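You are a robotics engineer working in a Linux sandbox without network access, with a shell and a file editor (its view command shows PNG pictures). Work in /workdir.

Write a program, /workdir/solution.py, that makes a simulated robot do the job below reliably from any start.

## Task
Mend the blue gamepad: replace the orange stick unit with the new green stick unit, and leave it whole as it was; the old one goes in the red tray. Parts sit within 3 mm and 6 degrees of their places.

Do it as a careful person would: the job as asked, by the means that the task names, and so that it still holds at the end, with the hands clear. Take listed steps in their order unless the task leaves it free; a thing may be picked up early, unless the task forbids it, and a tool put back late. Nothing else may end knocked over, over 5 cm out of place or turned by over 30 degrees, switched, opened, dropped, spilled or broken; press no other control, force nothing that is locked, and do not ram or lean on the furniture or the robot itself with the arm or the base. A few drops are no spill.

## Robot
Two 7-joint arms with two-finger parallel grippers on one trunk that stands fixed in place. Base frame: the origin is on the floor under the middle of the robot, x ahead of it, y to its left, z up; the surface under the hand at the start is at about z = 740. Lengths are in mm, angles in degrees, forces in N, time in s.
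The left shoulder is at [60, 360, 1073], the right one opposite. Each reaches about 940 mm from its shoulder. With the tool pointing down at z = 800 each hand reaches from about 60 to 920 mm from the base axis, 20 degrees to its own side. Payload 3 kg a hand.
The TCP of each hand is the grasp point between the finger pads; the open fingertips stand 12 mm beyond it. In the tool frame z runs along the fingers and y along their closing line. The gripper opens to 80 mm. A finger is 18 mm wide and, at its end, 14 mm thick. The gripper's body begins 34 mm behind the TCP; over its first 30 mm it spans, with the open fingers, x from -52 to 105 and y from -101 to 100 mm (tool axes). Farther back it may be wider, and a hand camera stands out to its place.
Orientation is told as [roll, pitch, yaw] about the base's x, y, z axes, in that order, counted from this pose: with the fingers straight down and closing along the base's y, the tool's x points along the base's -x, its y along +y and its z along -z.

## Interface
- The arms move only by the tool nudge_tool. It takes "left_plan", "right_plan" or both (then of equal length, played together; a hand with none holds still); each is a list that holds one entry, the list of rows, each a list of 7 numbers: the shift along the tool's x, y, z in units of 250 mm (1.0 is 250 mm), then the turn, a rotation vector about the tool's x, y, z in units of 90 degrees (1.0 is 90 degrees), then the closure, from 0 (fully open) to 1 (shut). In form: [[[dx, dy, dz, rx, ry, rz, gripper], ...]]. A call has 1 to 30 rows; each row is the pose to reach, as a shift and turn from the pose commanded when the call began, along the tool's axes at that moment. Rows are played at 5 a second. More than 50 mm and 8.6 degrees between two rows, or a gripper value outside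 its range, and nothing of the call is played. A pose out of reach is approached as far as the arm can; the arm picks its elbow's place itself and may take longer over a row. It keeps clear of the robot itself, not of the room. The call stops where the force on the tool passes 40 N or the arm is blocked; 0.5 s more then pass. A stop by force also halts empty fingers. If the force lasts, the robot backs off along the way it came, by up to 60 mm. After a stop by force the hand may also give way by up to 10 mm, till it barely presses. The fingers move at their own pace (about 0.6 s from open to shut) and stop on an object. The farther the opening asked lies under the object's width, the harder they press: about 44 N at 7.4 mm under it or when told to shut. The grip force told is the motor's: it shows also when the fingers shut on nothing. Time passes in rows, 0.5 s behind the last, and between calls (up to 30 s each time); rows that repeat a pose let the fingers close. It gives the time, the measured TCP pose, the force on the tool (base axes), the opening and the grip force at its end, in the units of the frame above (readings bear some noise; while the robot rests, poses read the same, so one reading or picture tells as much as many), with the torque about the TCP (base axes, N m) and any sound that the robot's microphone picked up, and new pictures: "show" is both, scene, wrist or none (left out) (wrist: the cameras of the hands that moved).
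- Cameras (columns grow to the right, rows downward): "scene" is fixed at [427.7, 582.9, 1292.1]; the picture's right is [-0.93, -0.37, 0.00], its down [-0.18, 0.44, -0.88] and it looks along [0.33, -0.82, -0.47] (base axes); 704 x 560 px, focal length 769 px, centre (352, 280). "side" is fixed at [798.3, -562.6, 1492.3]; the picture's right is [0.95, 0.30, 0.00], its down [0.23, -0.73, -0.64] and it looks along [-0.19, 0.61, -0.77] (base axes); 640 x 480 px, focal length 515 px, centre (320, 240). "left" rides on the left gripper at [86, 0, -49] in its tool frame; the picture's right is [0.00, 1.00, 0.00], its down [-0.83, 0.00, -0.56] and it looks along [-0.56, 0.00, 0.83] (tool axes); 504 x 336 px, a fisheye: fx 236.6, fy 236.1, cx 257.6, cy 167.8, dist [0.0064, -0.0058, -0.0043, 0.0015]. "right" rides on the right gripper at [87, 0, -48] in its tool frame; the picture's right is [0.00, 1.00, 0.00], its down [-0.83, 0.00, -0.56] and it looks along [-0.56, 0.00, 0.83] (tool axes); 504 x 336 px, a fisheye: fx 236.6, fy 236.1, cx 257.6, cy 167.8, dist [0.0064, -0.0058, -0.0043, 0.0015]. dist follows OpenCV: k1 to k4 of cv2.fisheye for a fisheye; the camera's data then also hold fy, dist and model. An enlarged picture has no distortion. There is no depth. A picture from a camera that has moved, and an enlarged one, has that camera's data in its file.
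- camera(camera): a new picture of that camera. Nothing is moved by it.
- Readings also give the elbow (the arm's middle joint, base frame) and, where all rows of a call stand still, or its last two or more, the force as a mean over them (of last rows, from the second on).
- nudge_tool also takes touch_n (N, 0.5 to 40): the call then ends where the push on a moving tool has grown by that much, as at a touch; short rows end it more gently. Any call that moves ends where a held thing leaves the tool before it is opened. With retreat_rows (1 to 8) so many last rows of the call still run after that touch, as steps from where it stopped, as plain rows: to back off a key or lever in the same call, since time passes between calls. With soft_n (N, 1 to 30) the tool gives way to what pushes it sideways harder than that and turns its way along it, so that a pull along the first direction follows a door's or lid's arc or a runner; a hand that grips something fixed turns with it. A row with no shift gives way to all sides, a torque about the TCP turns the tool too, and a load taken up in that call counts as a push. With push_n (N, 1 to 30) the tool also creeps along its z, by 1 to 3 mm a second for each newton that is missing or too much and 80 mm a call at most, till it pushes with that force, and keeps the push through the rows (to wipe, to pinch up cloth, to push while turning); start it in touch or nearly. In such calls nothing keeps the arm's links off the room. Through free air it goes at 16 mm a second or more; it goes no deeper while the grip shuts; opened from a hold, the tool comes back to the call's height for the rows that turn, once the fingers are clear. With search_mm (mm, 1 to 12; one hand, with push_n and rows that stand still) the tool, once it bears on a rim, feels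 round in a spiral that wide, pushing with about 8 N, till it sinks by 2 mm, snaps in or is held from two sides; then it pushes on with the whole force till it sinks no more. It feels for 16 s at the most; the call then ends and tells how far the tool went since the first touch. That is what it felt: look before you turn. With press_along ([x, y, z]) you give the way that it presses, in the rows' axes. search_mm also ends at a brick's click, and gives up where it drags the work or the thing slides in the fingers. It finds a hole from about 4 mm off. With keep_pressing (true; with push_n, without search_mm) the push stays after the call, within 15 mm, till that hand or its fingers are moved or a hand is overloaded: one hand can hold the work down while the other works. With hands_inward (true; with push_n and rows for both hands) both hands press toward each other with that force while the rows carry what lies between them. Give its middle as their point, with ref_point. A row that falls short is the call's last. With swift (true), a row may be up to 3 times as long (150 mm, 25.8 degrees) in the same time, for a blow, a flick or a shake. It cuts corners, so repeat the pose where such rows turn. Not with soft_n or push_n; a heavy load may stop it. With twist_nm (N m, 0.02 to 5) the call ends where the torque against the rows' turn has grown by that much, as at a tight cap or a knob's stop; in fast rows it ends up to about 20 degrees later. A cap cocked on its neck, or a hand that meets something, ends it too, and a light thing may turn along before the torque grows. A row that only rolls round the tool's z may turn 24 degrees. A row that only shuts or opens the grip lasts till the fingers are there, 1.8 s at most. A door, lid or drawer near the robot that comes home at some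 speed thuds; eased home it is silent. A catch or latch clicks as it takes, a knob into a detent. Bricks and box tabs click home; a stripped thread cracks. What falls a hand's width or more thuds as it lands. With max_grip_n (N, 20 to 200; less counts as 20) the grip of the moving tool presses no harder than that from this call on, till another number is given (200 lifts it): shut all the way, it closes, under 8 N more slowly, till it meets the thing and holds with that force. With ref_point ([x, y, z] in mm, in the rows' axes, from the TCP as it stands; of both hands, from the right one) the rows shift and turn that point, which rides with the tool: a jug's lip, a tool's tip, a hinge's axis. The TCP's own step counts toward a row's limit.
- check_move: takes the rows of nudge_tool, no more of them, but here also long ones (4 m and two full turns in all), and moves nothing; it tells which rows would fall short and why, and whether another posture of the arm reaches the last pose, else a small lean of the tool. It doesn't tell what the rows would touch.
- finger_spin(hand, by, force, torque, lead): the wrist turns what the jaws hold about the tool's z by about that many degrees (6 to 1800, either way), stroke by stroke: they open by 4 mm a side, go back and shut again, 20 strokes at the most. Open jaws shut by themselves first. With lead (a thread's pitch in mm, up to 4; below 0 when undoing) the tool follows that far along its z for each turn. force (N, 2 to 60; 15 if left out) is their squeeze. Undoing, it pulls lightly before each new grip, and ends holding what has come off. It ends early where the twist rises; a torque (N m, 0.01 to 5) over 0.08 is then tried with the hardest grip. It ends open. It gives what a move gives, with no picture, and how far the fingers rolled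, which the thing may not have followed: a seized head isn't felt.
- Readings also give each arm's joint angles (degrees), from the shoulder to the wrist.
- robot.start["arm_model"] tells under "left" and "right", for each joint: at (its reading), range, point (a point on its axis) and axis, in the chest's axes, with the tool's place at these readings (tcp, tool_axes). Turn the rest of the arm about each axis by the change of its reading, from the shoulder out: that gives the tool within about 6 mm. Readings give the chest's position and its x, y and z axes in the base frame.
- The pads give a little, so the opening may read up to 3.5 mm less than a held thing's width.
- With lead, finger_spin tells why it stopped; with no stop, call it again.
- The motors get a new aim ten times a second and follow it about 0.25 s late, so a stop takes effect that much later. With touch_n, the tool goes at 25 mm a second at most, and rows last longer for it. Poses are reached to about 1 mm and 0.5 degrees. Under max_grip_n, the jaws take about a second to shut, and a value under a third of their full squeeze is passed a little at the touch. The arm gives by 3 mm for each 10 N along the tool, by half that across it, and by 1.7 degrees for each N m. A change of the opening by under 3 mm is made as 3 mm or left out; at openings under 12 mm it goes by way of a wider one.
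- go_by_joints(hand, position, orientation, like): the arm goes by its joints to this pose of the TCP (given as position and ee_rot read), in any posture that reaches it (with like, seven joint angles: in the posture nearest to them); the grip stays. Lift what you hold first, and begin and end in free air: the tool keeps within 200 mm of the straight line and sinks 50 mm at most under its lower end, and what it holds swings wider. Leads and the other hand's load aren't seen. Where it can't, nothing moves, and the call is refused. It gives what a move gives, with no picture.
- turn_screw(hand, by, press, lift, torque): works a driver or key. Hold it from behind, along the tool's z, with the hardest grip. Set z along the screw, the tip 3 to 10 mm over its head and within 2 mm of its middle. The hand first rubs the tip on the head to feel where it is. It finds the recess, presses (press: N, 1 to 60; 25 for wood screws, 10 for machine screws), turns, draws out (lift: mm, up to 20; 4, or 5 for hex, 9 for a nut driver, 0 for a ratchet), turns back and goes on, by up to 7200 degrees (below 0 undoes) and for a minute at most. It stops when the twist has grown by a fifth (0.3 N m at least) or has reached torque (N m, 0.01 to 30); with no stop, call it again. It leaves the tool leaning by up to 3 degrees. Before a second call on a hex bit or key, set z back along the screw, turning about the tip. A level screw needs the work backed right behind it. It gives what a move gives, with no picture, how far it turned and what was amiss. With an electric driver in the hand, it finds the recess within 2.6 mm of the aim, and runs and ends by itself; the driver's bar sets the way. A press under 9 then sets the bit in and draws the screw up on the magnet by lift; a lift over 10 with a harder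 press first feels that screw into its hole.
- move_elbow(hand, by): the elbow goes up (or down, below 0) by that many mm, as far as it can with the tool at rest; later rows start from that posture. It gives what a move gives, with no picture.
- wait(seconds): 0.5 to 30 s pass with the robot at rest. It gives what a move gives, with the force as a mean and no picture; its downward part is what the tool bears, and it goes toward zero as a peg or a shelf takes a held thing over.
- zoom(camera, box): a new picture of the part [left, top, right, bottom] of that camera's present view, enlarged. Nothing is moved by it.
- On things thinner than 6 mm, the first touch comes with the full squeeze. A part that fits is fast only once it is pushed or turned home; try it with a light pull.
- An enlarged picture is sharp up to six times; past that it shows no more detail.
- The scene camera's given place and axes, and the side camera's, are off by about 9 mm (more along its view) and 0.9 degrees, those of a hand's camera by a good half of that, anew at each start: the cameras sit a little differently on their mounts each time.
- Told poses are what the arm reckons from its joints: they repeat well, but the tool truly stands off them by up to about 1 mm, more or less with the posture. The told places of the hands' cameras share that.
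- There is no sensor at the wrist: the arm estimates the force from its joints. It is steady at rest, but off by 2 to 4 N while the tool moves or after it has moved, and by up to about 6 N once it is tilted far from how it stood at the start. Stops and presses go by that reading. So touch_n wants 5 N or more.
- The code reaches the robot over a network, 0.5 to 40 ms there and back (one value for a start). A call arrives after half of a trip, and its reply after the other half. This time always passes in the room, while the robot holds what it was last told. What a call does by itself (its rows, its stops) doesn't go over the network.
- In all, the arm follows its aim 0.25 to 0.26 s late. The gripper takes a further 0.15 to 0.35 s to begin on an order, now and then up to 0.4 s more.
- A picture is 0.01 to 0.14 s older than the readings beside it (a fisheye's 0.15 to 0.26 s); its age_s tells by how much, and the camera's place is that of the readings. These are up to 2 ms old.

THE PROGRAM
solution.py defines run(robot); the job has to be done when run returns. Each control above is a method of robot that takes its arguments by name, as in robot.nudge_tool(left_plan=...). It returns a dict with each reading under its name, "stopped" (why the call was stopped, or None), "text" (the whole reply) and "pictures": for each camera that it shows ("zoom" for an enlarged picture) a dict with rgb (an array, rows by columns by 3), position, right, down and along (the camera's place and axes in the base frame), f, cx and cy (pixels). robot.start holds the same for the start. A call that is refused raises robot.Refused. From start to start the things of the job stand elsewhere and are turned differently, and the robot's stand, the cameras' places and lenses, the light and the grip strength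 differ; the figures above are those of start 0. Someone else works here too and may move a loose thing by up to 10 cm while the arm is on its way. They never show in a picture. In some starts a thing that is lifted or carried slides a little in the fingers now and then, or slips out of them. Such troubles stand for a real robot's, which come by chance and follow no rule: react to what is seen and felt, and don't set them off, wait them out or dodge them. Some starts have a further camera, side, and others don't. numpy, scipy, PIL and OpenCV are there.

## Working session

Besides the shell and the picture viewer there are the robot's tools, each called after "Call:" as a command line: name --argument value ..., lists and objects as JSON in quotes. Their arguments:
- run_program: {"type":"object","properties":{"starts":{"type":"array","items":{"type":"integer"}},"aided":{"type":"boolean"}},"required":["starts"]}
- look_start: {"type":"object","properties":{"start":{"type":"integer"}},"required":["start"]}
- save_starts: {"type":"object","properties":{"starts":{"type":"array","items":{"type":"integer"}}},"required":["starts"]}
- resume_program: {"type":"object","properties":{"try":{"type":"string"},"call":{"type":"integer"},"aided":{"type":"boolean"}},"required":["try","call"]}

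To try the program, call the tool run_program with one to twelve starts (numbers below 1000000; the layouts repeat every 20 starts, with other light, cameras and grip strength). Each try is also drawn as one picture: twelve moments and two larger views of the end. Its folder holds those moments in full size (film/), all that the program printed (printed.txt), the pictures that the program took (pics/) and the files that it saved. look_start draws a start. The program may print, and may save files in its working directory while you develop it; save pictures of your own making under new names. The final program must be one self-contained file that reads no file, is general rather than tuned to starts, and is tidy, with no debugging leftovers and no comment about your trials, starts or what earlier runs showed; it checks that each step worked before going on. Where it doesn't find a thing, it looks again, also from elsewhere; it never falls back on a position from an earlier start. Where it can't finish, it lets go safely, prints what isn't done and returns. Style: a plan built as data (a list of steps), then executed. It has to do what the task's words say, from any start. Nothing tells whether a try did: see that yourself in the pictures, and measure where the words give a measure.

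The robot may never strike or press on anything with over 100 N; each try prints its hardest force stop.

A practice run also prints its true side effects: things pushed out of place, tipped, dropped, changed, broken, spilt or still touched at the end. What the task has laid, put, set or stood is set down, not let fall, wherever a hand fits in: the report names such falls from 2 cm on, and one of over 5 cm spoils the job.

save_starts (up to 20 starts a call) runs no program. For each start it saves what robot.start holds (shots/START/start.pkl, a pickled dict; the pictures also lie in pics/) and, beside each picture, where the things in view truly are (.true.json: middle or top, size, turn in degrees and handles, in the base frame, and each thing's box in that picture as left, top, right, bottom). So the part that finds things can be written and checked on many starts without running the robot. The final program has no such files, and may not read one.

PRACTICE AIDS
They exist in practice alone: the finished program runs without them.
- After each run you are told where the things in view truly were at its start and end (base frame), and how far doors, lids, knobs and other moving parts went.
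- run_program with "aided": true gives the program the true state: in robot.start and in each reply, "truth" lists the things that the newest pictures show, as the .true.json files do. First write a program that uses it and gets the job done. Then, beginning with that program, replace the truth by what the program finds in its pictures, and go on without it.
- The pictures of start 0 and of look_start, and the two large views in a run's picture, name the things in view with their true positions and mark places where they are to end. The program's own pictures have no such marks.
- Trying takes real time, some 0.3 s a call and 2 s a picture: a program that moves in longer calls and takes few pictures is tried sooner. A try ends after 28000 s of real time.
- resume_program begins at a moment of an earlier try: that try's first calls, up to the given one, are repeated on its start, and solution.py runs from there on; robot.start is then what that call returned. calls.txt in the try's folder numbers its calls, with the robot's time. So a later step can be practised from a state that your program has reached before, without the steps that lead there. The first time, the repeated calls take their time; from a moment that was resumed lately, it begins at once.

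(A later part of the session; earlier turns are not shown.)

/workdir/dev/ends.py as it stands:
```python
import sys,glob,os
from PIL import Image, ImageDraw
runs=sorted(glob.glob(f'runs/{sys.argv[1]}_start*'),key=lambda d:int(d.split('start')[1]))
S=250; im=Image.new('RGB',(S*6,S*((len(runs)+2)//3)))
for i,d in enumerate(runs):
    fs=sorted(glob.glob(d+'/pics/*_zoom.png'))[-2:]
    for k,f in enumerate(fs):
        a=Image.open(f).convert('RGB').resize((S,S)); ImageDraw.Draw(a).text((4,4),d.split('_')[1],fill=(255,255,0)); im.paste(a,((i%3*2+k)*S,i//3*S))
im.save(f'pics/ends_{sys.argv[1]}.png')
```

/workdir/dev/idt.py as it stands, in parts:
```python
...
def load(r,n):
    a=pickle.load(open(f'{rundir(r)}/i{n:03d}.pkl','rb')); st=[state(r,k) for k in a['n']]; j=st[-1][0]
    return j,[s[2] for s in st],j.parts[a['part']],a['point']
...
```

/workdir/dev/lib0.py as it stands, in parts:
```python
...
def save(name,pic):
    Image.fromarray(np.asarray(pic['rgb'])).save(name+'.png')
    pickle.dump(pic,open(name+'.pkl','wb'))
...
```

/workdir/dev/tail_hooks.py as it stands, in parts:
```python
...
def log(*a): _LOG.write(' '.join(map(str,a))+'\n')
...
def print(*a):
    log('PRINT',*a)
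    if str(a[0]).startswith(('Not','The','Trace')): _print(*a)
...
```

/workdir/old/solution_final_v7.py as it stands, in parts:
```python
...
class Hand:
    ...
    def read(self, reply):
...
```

```bash
cd /workdir && for s in 104 106; do echo "#### $s"; awk '/=====/{p=($0~/thumb/)} p' runs/046_start$s/log.txt | grep -E "=====|^#|SPIN" | sed -E 's/ E \[[^]]*\]//; s/err \[[^]]*\] [0-9.]+ //; s/\[.stopped.*//' | awk '/SPIN/{gsub(/\[[^]]*\]/,""); print "   " $2, $3; next} {printf "%s%s", substr($0,1,92), ($0~/=====/?"\n":"")}' | grep -E "=====|o (1|2)[0-9]\.|push|touch|o 36" | cut -c1-125 ; done
```

```text
#### 104
===== right thumb grip board
#124 t100 l 17 [ 480.  430. 1000.] y0p0 F [ 0  1 -1] o 17.9 g 0.1  #125 t104 r 15 [ 676.6 -117.6  819.6] y90p-15 F [ 0 -1 -1]
#130 t107 r 5 [ 676.2 -117.6  814.7] y90p0 F [ 1  0 -2] o 36.1 g 0.2     y-90.0t0 y-90.0t0
#132 t109 r 4 [ 676.2 -117.6  795.2] y90p0 F [0 1 0] o 36.1 g 0.0 touch_n=8    y-90.0t0 y-90.0t0
#134 t110 r 1 [ 676.2 -117.7  795. ] y90p0 F [0 0 0] o 20.2 g 8.0 max_grip_n=45    y-90.0t0 y-90.0t1
#136 t112 r 5 [ 676.2 -117.6  807.2] y90p0 F [ 0  0 -1] o 20.4 g 8.5     y-90.0t0 y-90.0t1
#138 t113 r 2 [ 676.2 -117.6  831.2] y90p0 F [ 0  2 -1] o 20.4 g 8.6     y-90.0t0 y-90.0t1
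#144 t118 r 12 [ 614.1 -314.4  774.8] y90p1 F [ 1 -1 -1] o 20.4 g 8.7     y-90.0t0 y-90.0t1
#149 t120 r 1 [ 614.1 -314.1  771.6] y90p0 F [0 1 0] o 20.4 g 8.4     y-90.0t0 y-90.0t1
#151 t121 r 3 [ 614.1 -314.1  761.1] y90p0 F [ 0 -1  0] o 20.4 g 8.6 touch_n=7    y-90.0t0 y-90.0t1
#153 t123 r 1 [ 614.2 -314.   762.4] y90p0 F [ 0 -1  0] o 36.4 g 0.1     y-90.0t0 y-90.0t0
#155 t124 r 2 [ 614.2 -314.   787.7] y90p0 F [ 2 -1 -2] o 36.4 g 0.1     y-90.0t0 y-90.0t0
===== left thumb grip board
#160 t128 r 9 [676.2 -82.2 819.7] y90p0 F [ 1  0 -1] o 36.4 g 0.0     y-90.0t0 y-90.0t0
#165 t130 r 1 [676.2 -82.4 814.8] y90p0 F [0 0 0] o 36.4 g 0.0     y-90.0t0 y-90.0t0
#167 t132 r 4 [676.2 -82.4 795.3] y90p0 F [ 0  1 -1] o 36.4 g 0.0 touch_n=8    y-90.0t0 y-90.0t0
#169 t133 r 1 [676.2 -82.3 795.3] y90p0 F [ 0  0 -1] o 19.3 g 15.0 max_grip_n=45    y-90.0t0 y-90.0t0
#171 t134 r 4 [676.2 -82.4 807.3] y90p0 F [ 1  0 -3] o 20.2 g 8.5     y-90.0t0 y-90.0t0
#173 t136 r 3 [676.2 -82.4 831.3] y90p0 F [0 1 0] o 20.2 g 9.2     y-90.0t0 y-90.0t0
#179 t140 r 10 [ 684.2 -226.7  775.2] y90p-0 F [-1 -1 -1] o 20.2 g 8.7     y-90.0t0 y-90.0t0
#184 t142 r 1 [ 684.2 -226.6  772.2] y90p-0 F [-1 -1  0] o 20.2 g 8.8     y-90.0t0 y-90.0t0
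#186 t143 r 3 [ 684.2 -226.6  761.7] y90p-0 F [ 0 -1  1] o 20.4 g 8.8 touch_n=7    y-90.0t0 y-90.0t0
#188 t145 r 1 [ 684.7 -226.6  762.9] y90p-1 F [ 0 -1  1] o 36.4 g 0.1     y-90.0t0 y-90.0t0
#190 t146 r 2 [ 684.7 -226.6  787.7] y90p-1 F [0 0 0] o 36.4 g 0.0     y-90.0t0 y-90.0t0
===== left thumb grip home
#336 t306 r 1 [ 684.7 -226.   787.6] y90p0 F [ 0  0 -2] o 36.4 g 0.1     y-90.0t0 y-90.0t0
#341 t308 r 1 [ 684.5 -226.3  786. ] y90p0 F [-1  0 -1] o 36.4 g 0.0     y-90.0t0 y-90.0t0
#343 t309 r 4 [ 684.5 -226.3  763.2] y90p0 F [1 2 0] o 36.4 g 0.0 touch_n=8    y-90.0t0 y-90.0t0
#345 t311 r 1 [ 684.4 -226.3  763.2] y90p0 F [2 1 0] o 17.6 g 4.4 max_grip_n=45    y-90.0t0 y-90.0t0
#347 t312 r 4 [ 684.5 -226.3  775.2] y90p0 F [ 0  2 -3] o 17.9 g 5.1     y-90.0t0 y-90.0t0
#353 t316 r 11 [676.6 -54.8 841.2] y90p0 F [ 0  1 -2] o 17.9 g 4.2     y-90.0t0 y-90.0t0
#358 t319 r 4 [675.7 -83.7 811.1] y90p0 F [ 0  0 -1] o 17.9 g 5.1     y-91.0t0 y-90.0t0
#363 t322 r 1 [675.7 -84.5 808.2] y90p-2 F [ 0  1 -1] o 17.9 g 4.7     y-91.0t2 y-90.0t0
#365 t323 r 4 [675.7 -84.5 793.7] y90p-2 F [0 0 0] o 17.9 g 4.6 touch_n=7    y-91.0t3 y-90.0t0
#377 t332 r 6 [675.7 -83.7 804.5] y89p-0 F [-1  0  1] o 0.0 g 28.1 touch_n=6    y-88.0t0 y-90.0t0
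#379 t335 r 1 [675.6 -83.5 806. ] y89p-0 F [-2  0  8] o 0.0 g 27.8 push_n=8    y-89.0t0 y-90.0t0
===== right thumb grip home
#399 t348 r 4 [ 614.1 -314.2  763.2] y90p0 F [0 1 0] o 35.8 g 0.1 touch_n=8    y-89.0t0 y-90.0t0
#401 t350 r 1 [ 614.2 -314.4  763.3] y90p0 F [ 0  0 -1] o 17.9 g 4.3 max_grip_n=45    y-89.0t0 y-90.0t0
#403 t351 r 4 [ 614.1 -314.2  775.2] y90p0 F [ 0  0 -3] o 17.9 g 4.5     y-89.0t0 y-90.0t0
#409 t356 r 13 [675.7 -91.7 842.2] y90p-2 F [ 1  1 -2] o 17.9 g 4.6     y-89.0t0 y-90.0t2
#414 t359 r 4 [ 675.8 -119.3  811.3] y90p-2 F [0 1 0] o 17.9 g 4.7     y-89.0t0 y-90.0t2
#419 t361 r 1 [ 675.7 -119.4  808.2] y90p0 F [1 1 0] o 17.9 g 4.8     y-89.0t0 y-90.0t0
#421 t362 r 4 [ 675.7 -119.4  793.7] y90p0 F [ 0  0 -1] o 19.6 g 10.4 touch_n=7    y-89.0t0 y-89.0t3
#433 t371 r 5 [ 675.7 -118.7  804.5] y90p0 F [-2  2  3] o 0.0 g 28.0 touch_n=6    y-89.0t0 y-89.0t0
#435 t374 r 1 [ 675.7 -118.6  805.9] y90p-0 F [-3  2  8] o 0.0 g 28.1 push_n=8    y-89.0t0 y-89.0t0
#### 106
===== right thumb grip board
#84 t98 l 13 [ 480.  430. 1000.] y0p0 F [ 1  0 -1] o 17.7 g 0.0  #85 t102 r 15 [626.9  31.6 819.8] y90p-10 F [-1  4 -1] o 36.
#90 t104 r 2 [626.4  31.9 815. ] y90p0 F [0 2 0] o 36.0 g 0.1     y-90.0t0 y-90.0t0
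#92 t106 r 4 [626.4  31.9 795.5] y90p0 F [-1  2 -1] o 36.0 g 0.1 touch_n=8    y-90.0t0 y-90.0t0
#94 t107 r 1 [626.4  31.9 795.3] y90p0 F [-1  2 -1] o 19.0 g 2.7 max_grip_n=45    y-90.0t0 y-90.0t0
#96 t109 r 5 [626.4  31.9 807.5] y90p0 F [ 0  2 -3] o 19.0 g 2.8     y-90.0t0 y-90.0t0
#98 t110 r 3 [626.4  31.9 831.5] y90p0 F [-2  1 -4] o 19.0 g 2.9     y-90.0t0 y-90.0t0
#104 t115 r 12 [ 564.7 -166.2  774.8] y90p-0 F [ 0  1 -1] o 19.0 g 2.4     y-90.0t0 y-90.0t1
#109 t117 r 1 [ 564.7 -166.5  771.9] y90p-1 F [ 0  2 -1] o 19.0 g 2.7     y-90.0t0 y-90.0t1
#111 t118 r 3 [ 564.7 -166.5  761.4] y90p-1 F [-1  2  3] o 19.0 g 2.8 touch_n=7    y-90.0t0 y-90.0t0
#113 t120 r 1 [ 564.5 -166.5  761.6] y90p-1 F [0 2 0] o 36.0 g 0.0     y-90.0t0 y-90.0t0
#115 t121 r 2 [ 564.7 -166.6  787.8] y90p-1 F [ 0  1 -1] o 36.0 g 0.1     y-90.0t0 y-90.0t0
===== left thumb grip board
#120 t125 r 9 [626.4  67.3 820. ] y90p0 F [ 0  2 -2] o 36.0 g 0.1     y-90.0t0 y-90.0t0
#125 t127 r 1 [626.4  66.9 814.9] y90p0 F [ 0  2 -2] o 36.0 g 0.0     y-90.0t0 y-90.0t0
#127 t129 r 4 [626.4  66.9 795.4] y90p0 F [ 0  1 -1] o 36.0 g 0.0 touch_n=8    y-90.0t0 y-90.0t0
#129 t130 r 1 [626.5  66.8 795.4] y90p0 F [0 1 0] o 19.0 g 3.4 max_grip_n=45    y-90.0t0 y-90.0t0
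#131 t132 r 5 [626.4  66.9 807.4] y90p0 F [ 0  1 -3] o 19.0 g 3.2     y-90.0t0 y-90.0t0
#133 t134 r 3 [626.4  66.9 831.4] y90p0 F [ 0  0 -2] o 19.0 g 3.4     y-89.0t0 y-90.0t0
#139 t138 r 10 [634.7 -77.1 775.1] y90p-0 F [-1  1 -2] o 19.0 g 3.1     y-90.0t1 y-90.0t0
#144 t140 r 1 [634.7 -77.2 772.1] y90p-1 F [-1  2 -2] o 19.0 g 3.4     y-90.0t1 y-90.0t0
#146 t141 r 3 [634.7 -77.2 761.6] y90p-1 F [-2  2  1] o 19.0 g 3.7 touch_n=7    y-89.0t0 y-90.0t0
#148 t143 r 1 [634.6 -77.  761.8] y90p-1 F [-1  2 -1] o 36.0 g 0.1     y-90.0t0 y-90.0t0
#150 t144 r 2 [634.6 -77.1 787.8] y90p-1 F [ 0  1 -2] o 36.0 g 0.1     y-90.0t0 y-90.0t0
===== left thumb grip home
#298 t309 r 1 [634.3 -76.6 787.7] y90p0 F [0 1 0] o 36.0 g 0.2     y-90.0t0 y-90.0t0
#303 t311 r 1 [634.7 -76.5 782.8] y90p0 F [-1  1  0] o 36.0 g 0.0     y-90.0t0 y-90.0t0
#305 t313 r 4 [634.7 -76.5 763.3] y90p0 F [0 1 0] o 36.0 g 0.0 touch_n=8    y-90.0t0 y-90.0t0
#307 t314 r 1 [634.6 -76.4 763.3] y90p0 F [0 1 0] o 19.0 g 2.5 max_grip_n=45    y-89.0t0 y-90.0t0
#309 t316 r 4 [634.7 -76.5 775.3] y90p0 F [-1  1 -2] o 19.0 g 2.4     y-89.0t0 y-90.0t0
#315 t320 r 11 [627.3  94.5 841.6] y90p-1 F [-2  0 -3] o 19.0 g 3.1     y-90.0t1 y-90.0t0
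#320 t323 r 4 [626.6  66.  811.4] y90p-1 F [-1  2  0] o 19.0 g 3.1     y-90.0t1 y-90.0t0
#325 t325 r 1 [626.5  65.9 808.5] y90p-1 F [-1  1  0] o 19.0 g 3.0     y-89.0t1 y-90.0t0
#327 t327 r 4 [626.5  65.9 794. ] y90p-1 F [-1  1  2] o 20.1 g 6.7 touch_n=7    y-89.0t1 y-90.0t0
#329 t328 r 1 [626.6  66.1 794.9] y90p-1 F [-1  1  0] o 36.0 g 0.2     y-89.0t0 y-90.0t0
#331 t330 r 2 [626.6  65.9 819.8] y90p-1 F [-1  1 -2] o 36.0 g 0.0     y-89.0t0 y-90.0t0
#339 t335 r 5 [626.6  66.5 804.8] y90p0 F [0 0 2] o 0.0 g 22.4 touch_n=6    y-89.0t0 y-90.0t0
#341 t338 r 1 [626.7  66.7 806. ] y90p-0 F [0 0 9] o 0.0 g 22.2 push_n=8    y-89.0t0 y-90.0t0
===== right thumb grip home
#354 t348 r 1 [ 564.  -166.9  788.2] y90p0 F [ 0  2 -1] o 36.0 g 0.0     y-89.0t0 y-90.0t0
#359 t350 r 1 [ 564.  -166.6  782.8] y90p0 F [-1  1  0] o 36.0 g 0.1     y-89.0t0 y-90.0t0
#361 t351 r 4 [ 564.  -166.6  763.3] y90p0 F [ 0  1 -1] o 36.0 g 0.2 touch_n=8    y-89.0t0 y-90.0t0
#363 t353 r 1 [ 564.1 -166.6  763.4] y90p0 F [ 0  1 -1] o 19.0 g 2.6 max_grip_n=45    y-89.0t0 y-90.0t0
#365 t355 r 4 [ 564.  -166.6  775.3] y90p0 F [ 0  2 -2] o 19.0 g 2.9     y-89.0t0 y-90.0t0
#371 t360 r 14 [626.6  58.2 842.2] y90p-1 F [ 0  0 -3] o 19.0 g 2.7     y-89.0t0 y-90.0t1
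#376 t362 r 4 [626.7  30.1 812. ] y90p-1 F [-1  2 -1] o 19.0 g 2.7     y-89.0t0 y-90.0t1
#381 t364 r 1 [626.7  30.  808.9] y90p1 F [-1  2  0] o 19.0 g 3.4     y-89.0t0 y-90.0t1
#383 t366 r 4 [626.7  30.  794.4] y90p1 F [-1  2  2] o 20.1 g 6.2 touch_n=7    y-89.0t0 y-90.0t2
#385 t368 r 1 [626.8  30.  794.6] y90p1 F [-1  2 -1] o 36.0 g 0.1     y-89.0t0 y-90.0t0
#387 t369 r 2 [626.7  30.  820.1] y90p1 F [ 1  2 -1] o 36.0 g 0.1     y-89.0t0 y-90.0t0
#395 t374 r 5 [626.6  31.  805.1] y90p-0 F [-1  2  1] o 0.0 g 22.5 touch_n=6    y-89.0t0 y-90.0t0
#397 t378 r 1 [626.7  31.1 806.2] y90p0 F [-2  2  8] o 0.0 g 22.1 push_n=8    y-89.0t0 y-90.0t0
```

```bash
cd /workdir && python3 - <<'E'
import json,glob,os,numpy as np
for run in ('045_start98','045_start104','045_start106'):
    print('##',run)
    out=[]
    for f in sorted(glob.glob(f'runs/{run}/pics/*_zoom.json')):
        j=json.load(open(f)); r=j['right']; y=(np.degrees(np.arctan2(r[1],r[0]))-90+180)%360-180
        if abs(y-90)<25:
            out.append(f"{os.path.basename(f)[:3]}{np.round(j['position']).astype(int).tolist()}y{y:.1f}p{np.degrees(np.arcsin(-j['along'][2]))-55.9:.0f}".replace(' ',''))
    print(' '.join(out))
E
grep -c . runs/045_start106/calls.txt; for r in runs/0{30,37,41,43}_*; do [ -f $r/log.txt ] && awk -v r=$r '/=====/{p=($0~/thumb/)} p && /max_grip_n|touch_n=7/' $r/log.txt | grep -o " y[-0-9]*p[-0-9]*" | tr -d '\n' | sed "s|^|${r#runs/} |"; echo; done | awk '{bad=0; for(i=2;i<=NF;i++) if($i!~/^y(89|90|91)p/) bad=1; if(bad) print}'
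```

```text
## 045_start98
021[729,-146,915]y90.2p-0 079[726,-154,868]y90.1p-0 089[726,-154,880]y90.1p-0 094[662,-351,825]y89.6p0 103[662,-351,836]y90.1p-0 107[726,-118,868]y90.0p-0 117[726,-119,880]y90.0p-0 122[733,-261,824]y90.0p-0 130[732,-261,836]y90.0p-0 148[728,-146,829]y90.0p-15 162[729,-146,847]y90.0p-15 168[661,-277,809]y90.0p-15 175[661,-277,813]y90.0p-15 251[661,-267,838]y90.0p-0 274[652,-296,837]y90.3p-0 282[652,-296,832]y90.3p-0 287[728,-73,900]y90.3p-0 291[728,-136,869]y89.8p-0 299[729,-136,852]y89.8p-0 308[726,-138,852]y89.8p-0 314[733,-262,837]y89.8p-0 321[733,-262,823]y90.3p-0 326[726,-91,890]y90.1p0 331[726,-120,861]y90.1p0 338[726,-121,866]y90.1p-1 348[725,-119,871]y89.7p-0 353[661,-352,836]y89.8p-0 360[663,-351,824]y90.3p-0 365[725,-128,889]y90.1p-1 370[725,-156,858]y90.1p-1 377[726,-155,867]y90.1p-1 387[725,-155,870]y90.1p-0 390[725,-119,879]y90.1p-0
## 045_start104
021[679,-195,915]y89.8p-0 139[676,-214,843]y89.7p-15 149[676,-203,880]y90.0p0 154[614,-399,827]y89.7p1 162[615,-399,838]y90.2p1 167[676,-167,868]y90.0p0 176[676,-168,880]y90.0p-0 181[684,-312,824]y89.6p0 189[684,-311,836]y90.1p0 207[678,-195,830]y90.1p-15 220[679,-196,848]y89.6p-15 226[611,-330,809]y90.1p-15 233[610,-330,813]y90.1p-15 309[610,-322,838]y90.1p0 316[609,-321,831]y89.7p-0 321[679,-123,900]y89.7p-0 326[679,-186,870]y89.3p-0 333[678,-185,852]y89.3p-0 343[676,-188,850]y89.3p-0 348[683,-312,836]y89.4p-0 356[684,-312,824]y89.4p-0 361[676,-142,888]y89.8p-2 365[674,-171,857]y89.4p-2 372[675,-171,865]y89.9p-2 382[675,-170,870]y89.9p-0 387[614,-401,836]y89.6p-0 395[614,-401,824]y89.6p-0 400[675,-178,887]y89.9p-2 404[675,-207,857]y89.7p-3 411[676,-207,865]y89.7p-3 421[674,-205,868]y89.6p-0 424[675,-169,879]y89.6p-0
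## 045_start106
021[630,-47,915]y89.9p-0 101[627,-62,852]y90.0p-10 111[626,-54,880]y90.0p-0 117[565,-254,823]y90.1p-1 125[564,-255,834]y90.1p-1 129[625,-19,868]y89.9p-0 138[626,-20,880]y89.9p-0 144[634,-163,824]y89.9p-1 152[635,-164,836]y90.4p-1 170[629,-46,829]y90.0p-15 183[629,-47,848]y90.0p-15 189[560,-176,808]y90.0p-15 196[560,-176,813]y89.9p-15 272[560,-166,838]y89.9p-0 279[561,-166,832]y90.0p-0 285[630,26,900]y89.9p0 289[630,-36,871]y89.9p0 296[630,-36,854]y89.9p0 306[628,-39,852]y90.0p0 311[633,-162,836]y89.6p-0 319[634,-162,824]y90.1p-0 324[627,8,889]y89.9p-1 328[625,-21,859]y89.9p-1 336[625,-22,865]y89.9p-2 345[626,-20,869]y89.9p-0 351[565,-254,838]y90.1p0 358[564,-252,825]y90.1p0 363[625,-28,889]y89.9p-1 367[625,-56,858]y89.8p-2 375[625,-53,871]y89.8p1 384[625,-55,869]y89.8p-0 387[626,-19,879]y89.7p-0
354
030_start43  y90p-0 y90p-1 y90p-0 y90p-1 y90p0 y90p-1 y-0p-10 y89p0 y89p0 y90p-2
030_start44  y90p-0 y90p1 y90p-0 y90p-0 y90p-0 y90p-0 y90p0 y70p0 y90p5
041_start61  y90p-0 y90p-1 y90p-0 y90p-1 y90p-0 y35p-0 y70p0 y90p-2 y90p0 y90p5
041_start71  y86p0 y86p0 y86p0 y86p0
043_start72  y90p-0 y90p0 y90p0 y90p0 y90p0 y90p-1 y90p0 y90p-2 y50p-20 y90p3
043_start76  y90p-0 y90p0 y90p0 y-20p-1 y90p0 y90p-1 y90p0 y90p-2 y90p0 y90p-1
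043_start83  y90p0 y90p-0 y90p-0 y90p-0 y90p0 y90p-2 y90p-0 y90p-0 y70p0 y90p4
```

```bash
cd /workdir && cat > solution.py <<'E'
def run(robot):
    for cam in ('right','scene'):
        r=robot.camera(camera=cam)
        print(cam,' '.join(f"{t['centre']}y{t['yaw']}t{t['tilt']}" for t in r['truth'] if 'thumb' in t['name']))
    print(robot.start.get('right_opening'),robot.start.get('right_finger_force'))
E
sed -n '311,354p' runs/045_start106/calls.txt | tr '\n' ';'; sed -n '95,152p' runs/045_start106/calls.txt | tr '\n' ';'
```

```text
311 340.9 s nudge_tool;312 342.6 s nudge_tool;313 343.7 s wait;314 343.7 s zoom;315 343.7 s check_move;316 344.7 s nudge_tool;317 346.2 s nudge_tool;318 347.7 s nudge_tool;319 349.3 s nudge_tool;320 350.3 s wait;321 350.3 s zoom;322 350.5 s check_move;323 350.5 s check_move;324 354.1 s nudge_tool;325 355.1 s wait;326 355.1 s zoom;327 355.3 s check_move;328 356.8 s nudge_tool;329 357.8 s wait;330 357.8 s zoom;331 357.9 s check_move;332 358.9 s nudge_tool;333 360.4 s nudge_tool;334 362.1 s nudge_tool;335 363.3 s nudge_tool;336 364.3 s wait;337 364.3 s zoom;338 366.1 s nudge_tool;339 367.0 s nudge_tool;340 368.7 s nudge_tool;341 371.8 s nudge_tool;342 372.8 s nudge_tool;343 373.9 s nudge_tool;344 375.8 s nudge_tool;345 376.8 s wait;346 376.8 s zoom;347 378.2 s nudge_tool;348 379.2 s wait;349 379.3 s zoom;350 382.9 s nudge_tool;351 383.9 s wait;352 383.9 s zoom;353 384.9 s move_elbow;354 388.3 s nudge_tool;95 108.9 s zoom;96 109.2 s check_move;97 109.2 s check_move;98 112.4 s nudge_tool;99 113.4 s wait;100 113.4 s zoom;101 113.6 s check_move;102 114.5 s nudge_tool;103 115.8 s nudge_tool;104 117.6 s nudge_tool;105 118.7 s nudge_tool;106 119.7 s wait;107 119.7 s zoom;108 119.8 s check_move;109 122.4 s nudge_tool;110 123.4 s wait;111 123.4 s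 zoom;112 123.7 s check_move;113 124.6 s nudge_tool;114 126.1 s nudge_tool;115 127.7 s nudge_tool;116 129.2 s nudge_tool;117 130.5 s nudge_tool;118 131.5 s wait;119 131.5 s zoom;120 131.7 s check_move;121 131.8 s check_move;122 134.6 s nudge_tool;123 135.6 s wait;124 135.6 s zoom;125 135.8 s check_move;126 136.7 s nudge_tool;127 138.0 s nudge_tool;128 139.8 s nudge_tool;129 140.9 s nudge_tool;130 141.9 s wait;131 141.9 s zoom;132 145.8 s nudge_tool;133 146.8 s wait;134 146.8 s zoom;135 147.9 s move_elbow;136 151.9 s nudge_tool;137 153.5 s nudge_tool;138 157.5 s nudge_tool;139 159.0 s nudge_tool;140 160.5 s nudge_tool;141 162.8 s nudge_tool;142 162.8 s check_move;143 166.9 s nudge_tool;144 168.4 s nudge_tool;145 169.4 s wait;146 169.4 s zoom;147 169.6 s check_move;148 170.6 s nudge_tool;149 171.9 s nudge_tool;150 173.6 s nudge_tool;151 175.2 s nudge_tool;152 176.3 s nudge_tool;
```

Call:
resume_program --try "045_start106" --call 134 --aided true

```text
start 106: the program ran to its end; ended at 147 s after 2 calls; force stops 0; side effects: none; picture: runs/047_start106/film.png
truly, at the start (base frame, mm): green stick unit middle [777.0, 193.0, 761.0], turned 45.0 degrees; black thumb grip middle [626.0, 68.0, 787.0], turned -90.0 degrees; black thumb grip middle [626.0, 33.0, 787.0], turned -90.0 degrees; stick cover middle [629.0, 50.0, 771.0], turned -90.0 degrees; mend tray top [710.0, -145.0, 750.0], turned -90.0 degrees; red tray middle [710.0, -145.0, 757.0], turned -90.0 degrees; blue gamepad middle [622.0, 50.0, 760.0], turned -90.0 degrees; brown work board middle [650.0, 50.0, 762.0], turned -90.0 degrees; blue jack plug middle [738.0, -376.0, 746.0], turned -90.0 degrees; blue patch lead middle [604.0, -478.0, 742.0]; yellow patch lead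 middle [629.0, -478.0, 742.0]
truly, at the end (base frame, mm): green stick unit middle [545.0, 50.0, 761.0], turned 90.0 degrees; green stick unit middle [626.0, 33.0, 772.0], turned -92.0 degrees; black thumb grip middle [634.0, -75.0, 754.0], turned -89.0 degrees; black thumb grip middle [564.0, -166.0, 754.0], turned -90.0 degrees; stick cover middle [629.0, 50.0, 771.0], turned -90.0 degrees; orange stick unit middle [626.0, 68.0, 772.0], turned -90.0 degrees; mend tray top [710.0, -145.0, 750.0], turned -90.0 degrees; blue gamepad middle [621.0, 50.0, 760.0], turned -90.0 degrees; brown work board middle [650.0, 50.0, 762.0], turned -90.0 degrees; red tray middle [710.0, -145.0, 757.0], turned -90.0 degrees; blue gamepad leaflet middle [910.0, 42.0, 873.0], turned -89.0 degrees; yellow cloth middle [599.0, 602.0, 763.0], its own corners [[597.0, 608.0, 741.0], [569.0, 507.0, 741.0], [581.0, 577.0, 800.0], [620.0, 720.0, 741.0]], 22% lying open
right [634.0, -75.0, 754.0]y-89.0t0 [564.0, -166.0, 754.0]y-90.0t0
scene [634.0, -75.0, 754.0]y-89.0t0 [564.0, -166.0, 754.0]y-90.0t0
36.0 0.0
```

Call:
resume_program --try "045_start106" --call 330 --aided true

```text
start 106: the program ran to its end; ended at 358 s after 2 calls; force stops 0; side effects: mend thumb2 is still touched; picture: runs/048_start106/film.png
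truly, at the start (base frame, mm): green stick unit middle [777.0, 193.0, 761.0], turned 45.0 degrees; black thumb grip middle [626.0, 68.0, 787.0], turned -90.0 degrees; black thumb grip middle [626.0, 33.0, 787.0], turned -90.0 degrees; stick cover middle [629.0, 50.0, 771.0], turned -90.0 degrees; mend tray top [710.0, -145.0, 750.0], turned -90.0 degrees; red tray middle [710.0, -145.0, 757.0], turned -90.0 degrees; blue gamepad middle [622.0, 50.0, 760.0], turned -90.0 degrees; brown work board middle [650.0, 50.0, 762.0], turned -90.0 degrees; blue jack plug middle [738.0, -376.0, 746.0], turned -90.0 degrees; blue patch lead middle [604.0, -478.0, 742.0]; yellow patch lead middle [629.0, -478.0, 742.0]
truly, at the end (base frame, mm): green stick unit middle [625.0, 67.0, 772.0], turned 90.0 degrees; green stick unit middle [626.0, 33.0, 772.0], turned -91.0 degrees; black thumb grip middle [625.0, 67.0, 787.0], turned -90.0 degrees; black thumb grip middle [625.0, 33.0, 802.0], turned -90.0 degrees; stick cover middle [629.0, 50.0, 771.0], turned -90.0 degrees; orange stick unit middle [708.0, -143.0, 765.0], turned -90.0 degrees; blue gamepad middle [621.0, 50.0, 760.0], turned -90.0 degrees; brown work board middle [650.0, 50.0, 762.0], turned -90.0 degrees; red tray middle [710.0, -145.0, 757.0], turned -90.0 degrees; blue gamepad leaflet middle [910.0, 42.0, 873.0], turned -89.0 degrees; yellow cloth middle [599.0, 602.0, 763.0], its own corners [[597.0, 608.0, 741.0], [569.0, 507.0, 741.0], [581.0, 577.0, 800.0], [620.0, 720.0, 741.0]], 22% lying open; blue jack plug middle [738.0, -376.0, 746.0], turned -90.0 degrees
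right [625.0, 67.0, 787.0]y-90.0t0 [625.0, 33.0, 802.0]y-90.0t1
scene [625.0, 67.0, 787.0]y-90.0t0 [625.0, 33.0, 802.0]y-90.0t1
19.0 2.9
```

```bash
cd /workdir && cat > solution.py <<'E'
def run(robot):
    def show(tag):
        r=robot.camera(camera='right')
        print(tag,' '.join(f"{t['centre']}y{t['yaw']}t{t['tilt']}" for t in r['truth'] if 'thumb' in t['name']))
    show('now')
    for k in range(3):
        robot.wait(seconds=5)
        show('+5s')
E
```

```text
(no output)
```

Call:
resume_program --try "045_start106" --call 346 --aided true

```text
start 106: the program ran to its end; ended at 394 s after 7 calls; force stops 0; side effects: none; picture: runs/049_start106/film.png
truly, at the start (base frame, mm): green stick unit middle [777.0, 193.0, 761.0], turned 45.0 degrees; black thumb grip middle [626.0, 68.0, 787.0], turned -90.0 degrees; black thumb grip middle [626.0, 33.0, 787.0], turned -90.0 degrees; stick cover middle [629.0, 50.0, 771.0], turned -90.0 degrees; mend tray top [710.0, -145.0, 750.0], turned -90.0 degrees; red tray middle [710.0, -145.0, 757.0], turned -90.0 degrees; blue gamepad middle [622.0, 50.0, 760.0], turned -90.0 degrees; brown work board middle [650.0, 50.0, 762.0], turned -90.0 degrees; blue jack plug middle [738.0, -376.0, 746.0], turned -90.0 degrees; blue patch lead middle [604.0, -478.0, 742.0]; yellow patch lead middle [629.0, -478.0, 742.0]
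truly, at the end (base frame, mm): green stick unit middle [625.0, 67.0, 772.0], turned 90.0 degrees; green stick unit middle [625.0, 32.0, 772.0], turned -90.0 degrees; black thumb grip middle [625.0, 67.0, 787.0], turned -90.0 degrees; black thumb grip middle [625.0, 32.0, 787.0], turned -90.0 degrees; stick cover middle [629.0, 50.0, 771.0], turned -90.0 degrees; blue gamepad middle [621.0, 50.0, 760.0], turned -90.0 degrees; brown work board middle [650.0, 50.0, 762.0], turned -90.0 degrees; red tray middle [710.0, -145.0, 757.0], turned -90.0 degrees; blue gamepad leaflet middle [910.0, 42.0, 873.0], turned -89.0 degrees; yellow cloth middle [599.0, 602.0, 763.0], its own corners [[597.0, 608.0, 741.0], [569.0, 507.0, 741.0], [581.0, 577.0, 800.0], [620.0, 720.0, 741.0]], 22% lying open; blue jack plug middle [738.0, -376.0, 746.0], turned -90.0 degrees
now [625.0, 67.0, 787.0]y-90.0t0 [625.0, 32.0, 787.0]y-90.0t0
+5s [625.0, 67.0, 787.0]y-90.0t0 [625.0, 32.0, 787.0]y-90.0t0
+5s [625.0, 67.0, 787.0]y-90.0t0 [625.0, 32.0, 787.0]y-90.0t0
+5s [625.0, 67.0, 787.0]y-90.0t0 [625.0, 32.0, 787.0]y-90.0t0
```

Call:
resume_program --try "045_start106" --call 354 --aided true

```text
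start 106: the program ran to its end; ended at 405 s after 7 calls; force stops 0; side effects: none; picture: runs/050_start106/film.png
truly, at the start (base frame, mm): green stick unit middle [777.0, 193.0, 761.0], turned 45.0 degrees; black thumb grip middle [626.0, 68.0, 787.0], turned -90.0 degrees; black thumb grip middle [626.0, 33.0, 787.0], turned -90.0 degrees; stick cover middle [629.0, 50.0, 771.0], turned -90.0 degrees; mend tray top [710.0, -145.0, 750.0], turned -90.0 degrees; red tray middle [710.0, -145.0, 757.0], turned -90.0 degrees; blue gamepad middle [622.0, 50.0, 760.0], turned -90.0 degrees; brown work board middle [650.0, 50.0, 762.0], turned -90.0 degrees; blue jack plug middle [738.0, -376.0, 746.0], turned -90.0 degrees; blue patch lead middle [604.0, -478.0, 742.0]; yellow patch lead middle [629.0, -478.0, 742.0]
truly, at the end (base frame, mm): black thumb grip middle [625.0, 67.0, 787.0], turned -90.0 degrees; black thumb grip middle [625.0, 32.0, 787.0], turned -90.0 degrees; stick cover middle [629.0, 50.0, 771.0], turned -90.0 degrees; orange stick unit middle [708.0, -143.0, 765.0], turned -90.0 degrees; mend tray top [710.0, -145.0, 750.0], turned -90.0 degrees; blue patch lead middle [604.0, -478.0, 742.0]; yellow patch lead middle [629.0, -478.0, 742.0]; yellow cloth middle [599.0, 602.0, 763.0], its own corners [[597.0, 608.0, 741.0], [569.0, 507.0, 741.0], [581.0, 577.0, 800.0], [620.0, 720.0, 741.0]], 22% lying open; white patch lead middle [654.0, -478.0, 742.0]; red patch lead middle [681.0, -478.0, 742.0]; green patch lead middle [708.0, -478.0, 742.0]; blue jack plug middle [738.0, -376.0, 746.0], turned -90.0 degrees; yellow jack plug middle [766.0, -394.0, 746.0], turned -90.0 degrees; blue jack plug middle [738.0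, -580.0, 746.0], turned -90.0 degrees; white jack plug middle [794.0, -412.0, 746.0], turned -90.0 degrees; yellow jack plug middle [766.0, -562.0, 746.0], turned -90.0 degrees
now [625.0, 67.0, 787.0]y-90.0t0 [625.0, 32.0, 787.0]y-90.0t0
+5s [625.0, 67.0, 787.0]y-90.0t0 [625.0, 32.0, 787.0]y-90.0t0
+5s [625.0, 67.0, 787.0]y-90.0t0 [625.0, 32.0, 787.0]y-90.0t0
+5s [625.0, 67.0, 787.0]y-90.0t0 [625.0, 32.0, 787.0]y-90.0t0
```

```bash
cd /workdir && python3 - <<'E'
from PIL import Image, ImageDraw
import glob,os
rows=[]
for run,lo in (('045_start106',311),('045_start104',348)):
    rows.append([f for f in sorted(glob.glob(f'runs/{run}/pics/*_zoom.png')) if int(os.path.basename(f)[:3])>=lo and int(os.path.basename(f)[:3])<lo+78][:12])
S=250; im=Image.new('RGB',(S*6,S*4))
for r,fs in enumerate(rows):
    for i,f in enumerate(fs):
        a=Image.open(f).convert('RGB').resize((S,S)).point(lambda v:int(255*(v/255)**0.6)); ImageDraw.Draw(a).text((4,4),f[9:17]+' '+os.path.basename(f)[:3],fill=(255,255,0)); im.paste(a,(i%6*S,(r*2+i//6)*S))
im.save('pics/spin_sheet.png')
E
```

```text
(no output)
```

View /workdir/pics/spin_sheet.png

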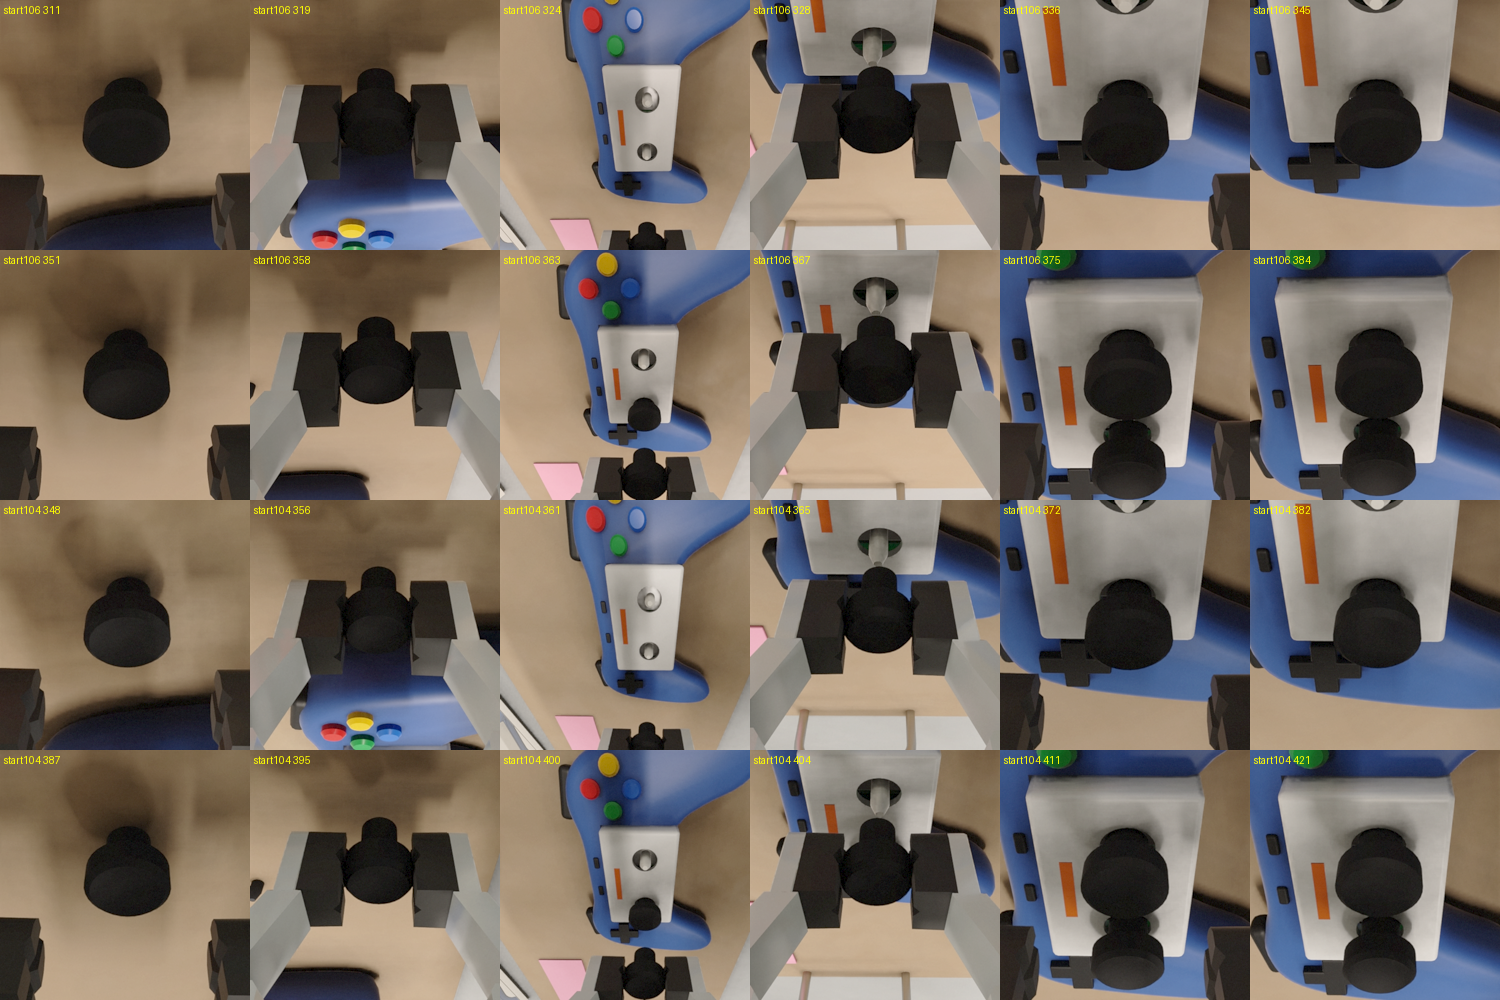

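```bash
cd /workdir && cp old/solution_final_v7.py solution.py && python3 - <<'E'
import glob,pickle,numpy as np,collections,os
rows=collections.defaultdict(list)
for d in sorted(glob.glob('runs/0*_start*')):
    fs=sorted(glob.glob(d+'/v*.pkl'))
    if not fs or int(d[5:8])<18: continue
    if os.path.exists(d+'/log.txt') and '!!!!!' in open(d+'/log.txt').read(): hitch=True
    else: hitch=False
    last={}
    for f in fs:
        try: v=pickle.load(open(f,'rb'))
        except Exception: continue
        if not v.get('truth'): break
        tag=v['tag']
        if 'thumb' not in tag or ':' not in tag: continue
        name=tag.split(':')[1].split('<')[0]; stage=tag.split(':')[0]+'<'+tag.split('<')[-1]
        th=[t for t in v['truth'] if 'thumb' in t['name'] and 'centre' in t]
        if not th: continue
        t=min(th,key=lambda t:np.linalg.norm((np.array(t['centre'])-v['tool'][0])[:2]))
        if np.linalg.norm((np.array(t['centre'])-v['tool'][0])[:2])>12 or t['tilt']>15: last.pop(name,None); continue
        hy=np.degrees(np.arctan2(-v['tool'][1][0,1],v['tool'][1][1,1]))
        if name in last and abs(hy-last[name][2])<2:
            rows[last[name][0]+' -> '+stage].append(((t['yaw']-last[name][1]+180)%360-180,d[5:],hitch))
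        last[name]=(stage,t['yaw'],hy)
for k,r in rows.items():
    a=np.array([x[0] for x in r]); print(k,len(a),'>=4:',[(x[0],x[1]) for x in r if abs(x[0])>=4][:8])
E
```

```text
see_load<take -> see_load<put 148 >=4: [(-9.0, '033_start11')]
see_load<put -> see_part<put 40 >=4: [(4.0, '020_start24'), (4.0, '020_start35')]
see_part<put -> see_part<take 17 >=4: []
see_part<take -> see_load<take 18 >=4: []
see_part<put -> see_part<press_home 17 >=4: []
identify<search -> see_part<take 1 >=4: []
see_load<put -> see_part<release 133 >=4: [(4.0, '026_start9'), (-6.0, '031_start2'), (4.0, '032_start4'), (-4.0, '033_start5')]
see_part<release -> see_part<line_up 53 >=4: []
see_part<line_up -> see_load<take 76 >=4: []
see_part<release -> see_part<seat 41 >=4: []
see_part<seat -> see_part<see_from_above 20 >=4: []
see_part<line_up -> see_load<put 3 >=4: []
see_load<put -> see_load<put 9 >=4: []
see_part<see_from_above -> see_load<take 4 >=4: []
see_part<release -> see_load<put 1 >=4: []
```

```bash
cd /workdir && for r in 031_start2 026_start9 032_start4 033_start5; do echo "## $r"; awk '/=====/{p=($0~/thumb/); if(p) print} p && (/touch_n=7/ || (/fit/ && /black/ && prev~/see_load:.*<put|release/)) {print} {prev=$0}' runs/$r/log.txt | sed -E 's/ E \[[^]]*\]//; s/\[.stopped.*touch.\]/STOP/; s/ +/ /g; s/(green|orange|stick|blue)\[[^]]*\]y-?[0-9]*t[0-9]*//g' | grep -A3 home | cut -c1-150 | head -10; done
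```

```text
## 031_start2
===== left thumb grip home
 fit 0.91/57 [675.8 116.3 811. ] y-0.1 t1.1 held [-1.5 -0.7 0.1][-2. -2. 90.] black[675,116,803]y-71t6 0.1s
#380 t435 r 4 [674.7 115.4 793.9] y90p3 err [0.5 1. 4.2] 0.3 F [ 0 -1 2] o 20.2 g 6.3 touch_n=7 STOP
 fit 0.95/66 [675.2 116.8 795.2] y0.1 t0.0  black[675,117,787]y-72t5 0.1s
===== right thumb grip home
 fit 0.88/56 [675.3 81.8 811. ] y0.2 t1.2 held [-0.5 0.1 0.5][ 1. 1. 90.] black[675,82,802]y-115t2 0.1s
#417 t474 r 4 [675.4 81.4 793.9] y90p-1 err [0.7 1.3 5.5] 0.2 F [ 1 1 -1] o 18.7 g 3.2 touch_n=7 STOP
 fit 0.96/56 [675. 82.9 794.9] y0.0 t0.0  black[675,83,787]y-121t4 0.1s
## 026_start9
===== left thumb grip home
 fit 0.85/55 [726.4 65.9 811.2] y-0.2 t0.2 held [-1.6 0.2 0.2][ 1. 1. 90.] black[726,66,802]y-90t3 0.1s
#305 t305 r 4 [726.6 64.6 794.1] y90p-2 err [0.7 0.4 3. ] 0.3 F [ 0 -1 0] o 18.2 g 3.8 touch_n=7 STOP
 fit 0.85/67 [726.5 66. 795.6] y-0.1 t0.0  black[726,66,787]y-86t3 0.1s
===== right thumb grip home
 fit 0.86/57 [726.7 31.3 812. ] y0.2 t0.8 held [-0.6 0.1 0.4][ 1. 1. 90.] black[726,32,803]y-90t2 0.1s
#342 t345 r 4 [726.7 30.4 794.4] y90p-1 err [-0.6 -0.3 1. ] 0.1 F [1 0 2] o 20.3 g 8.1 touch_n=7 STOP
 fit 0.93/58 [726.3 30.8 795.5] y-0.0 t0.0  black[726,31,787]y-90t0 0.1s
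## 032_start4
===== left thumb grip home
 fit 0.67/57 [676.5 -81.9 811.3] y-0.1 t1.2 held [-0.7 -0. 0.5][ 2. 2. 90.] black[676,-82,802]y-90t1 0.1s
#375 t408 r 4 [676.2 -83.4 794.3] y90p-2 err [0.7 0.4 5.1] 0.2 F [-1 0 -2] o 19.7 g 8.4 touch_n=7 ['stopped in row 5 (right hand): the held thing left
 fit 0.84/68 [677.3 -82.7 795.4] y-0.2 t0.0  black[677,-82,787]y-86t6 0.1s
===== right thumb grip home
 fit 0.84/57 [ 676.6 -117.6 811.1] y-0.3 t1.9 held [-0.7 0. 0.1][-0. -0. 90.] black[676,-118,802]y-90t2 0.1s
#412 t448 r 4 [ 676.4 -118.4 793.9] y90p0 err [1.4 0.1 5. ] 0.1 F [-1 -1 1] o 20.1 g 7.4 touch_n=7 STOP
 fit 0.95/58 [ 677.4 -117.9 795.3] y-0.4 t0.0  black[677,-118,787]y-90t3 0.1s
## 033_start5
===== left thumb grip home
 fit 0.73/56 [624.8 16.3 811.6] y-0.3 t0.2 held [-0.8 0.2 0.1][ 2. 2. 90.] black[625,16,803]y-90t2 0.1s
#292 t323 r 4 [625. 15.6 793.7] y90p-3 err [0.4 0.4 6.4] 0.3 F [0 0 0] o 19.6 g 12.3 touch_n=7 STOP
 fit 0.93/67 [625.5 16.9 795.2] y-0.1 t0.0  black[626,16,787]y-90t0 0.1s
===== right thumb grip home
===== right thumb grip home
 fit 0.88/57 [624.8 -18.4 811.4] y0.0 t0.2 held [-0.6 0.3 -0.1][ 1. 1. 90.] black[625,-19,803]y-90t2 0.1s
#342 t378 r 4 [625.3 -19.5 793.6] y90p-2 err [-0.1 0.6 2. ] 0.3 F [0 0 4] o 18.1 g 3.6 touch_n=7 
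 fit 0.91/56 [625.2 -19. 795.3] y0.1 t0.0  black[625,-19,787]y-94t3 0.1s
```

```bash
cd /workdir && cmp solution.py runs/045_start107/solution.py && echo "identical to the tested file" && python3 - <<'E'
import glob,pickle,numpy as np,collections
c=collections.defaultdict(collections.Counter)
for d in sorted(glob.glob('runs/0*_start*')):
    if int(d[5:8])<26: continue
    for f in sorted(glob.glob(d+'/v*.pkl')):
        try: v=pickle.load(open(f,'rb'))
        except Exception: continue
        if not v.get('truth'): break
        if 'thumb' in v['tag'] and v['tag'].endswith(('<seat','<release')):
            th=[t for t in v['truth'] if 'thumb' in t['name'] and 'centre' in t and 784<t['centre'][2]<790]
            if th:
                t=min(th,key=lambda t:np.linalg.norm((np.array(t['centre'])-v['tool'][0])[:2]))
                if np.linalg.norm((np.array(t['centre'])-v['tool'][0])[:2])<8: c[v['tag'].split('<')[-1]][t['tilt']]+=1
for k in c: print('true tilt of a fitted thumb grip after',k,sorted(c[k].items()))
E
python3 dev/ends.py 045
```

```text
identical to the tested file
true tilt of a fitted thumb grip after release [(0, 21), (1, 4), (2, 4), (3, 4), (4, 2), (5, 3), (6, 1), (9, 1), (13, 1), (35, 1)]
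true tilt of a fitted thumb grip after seat [(0, 40), (1, 1), (5, 1)]
```

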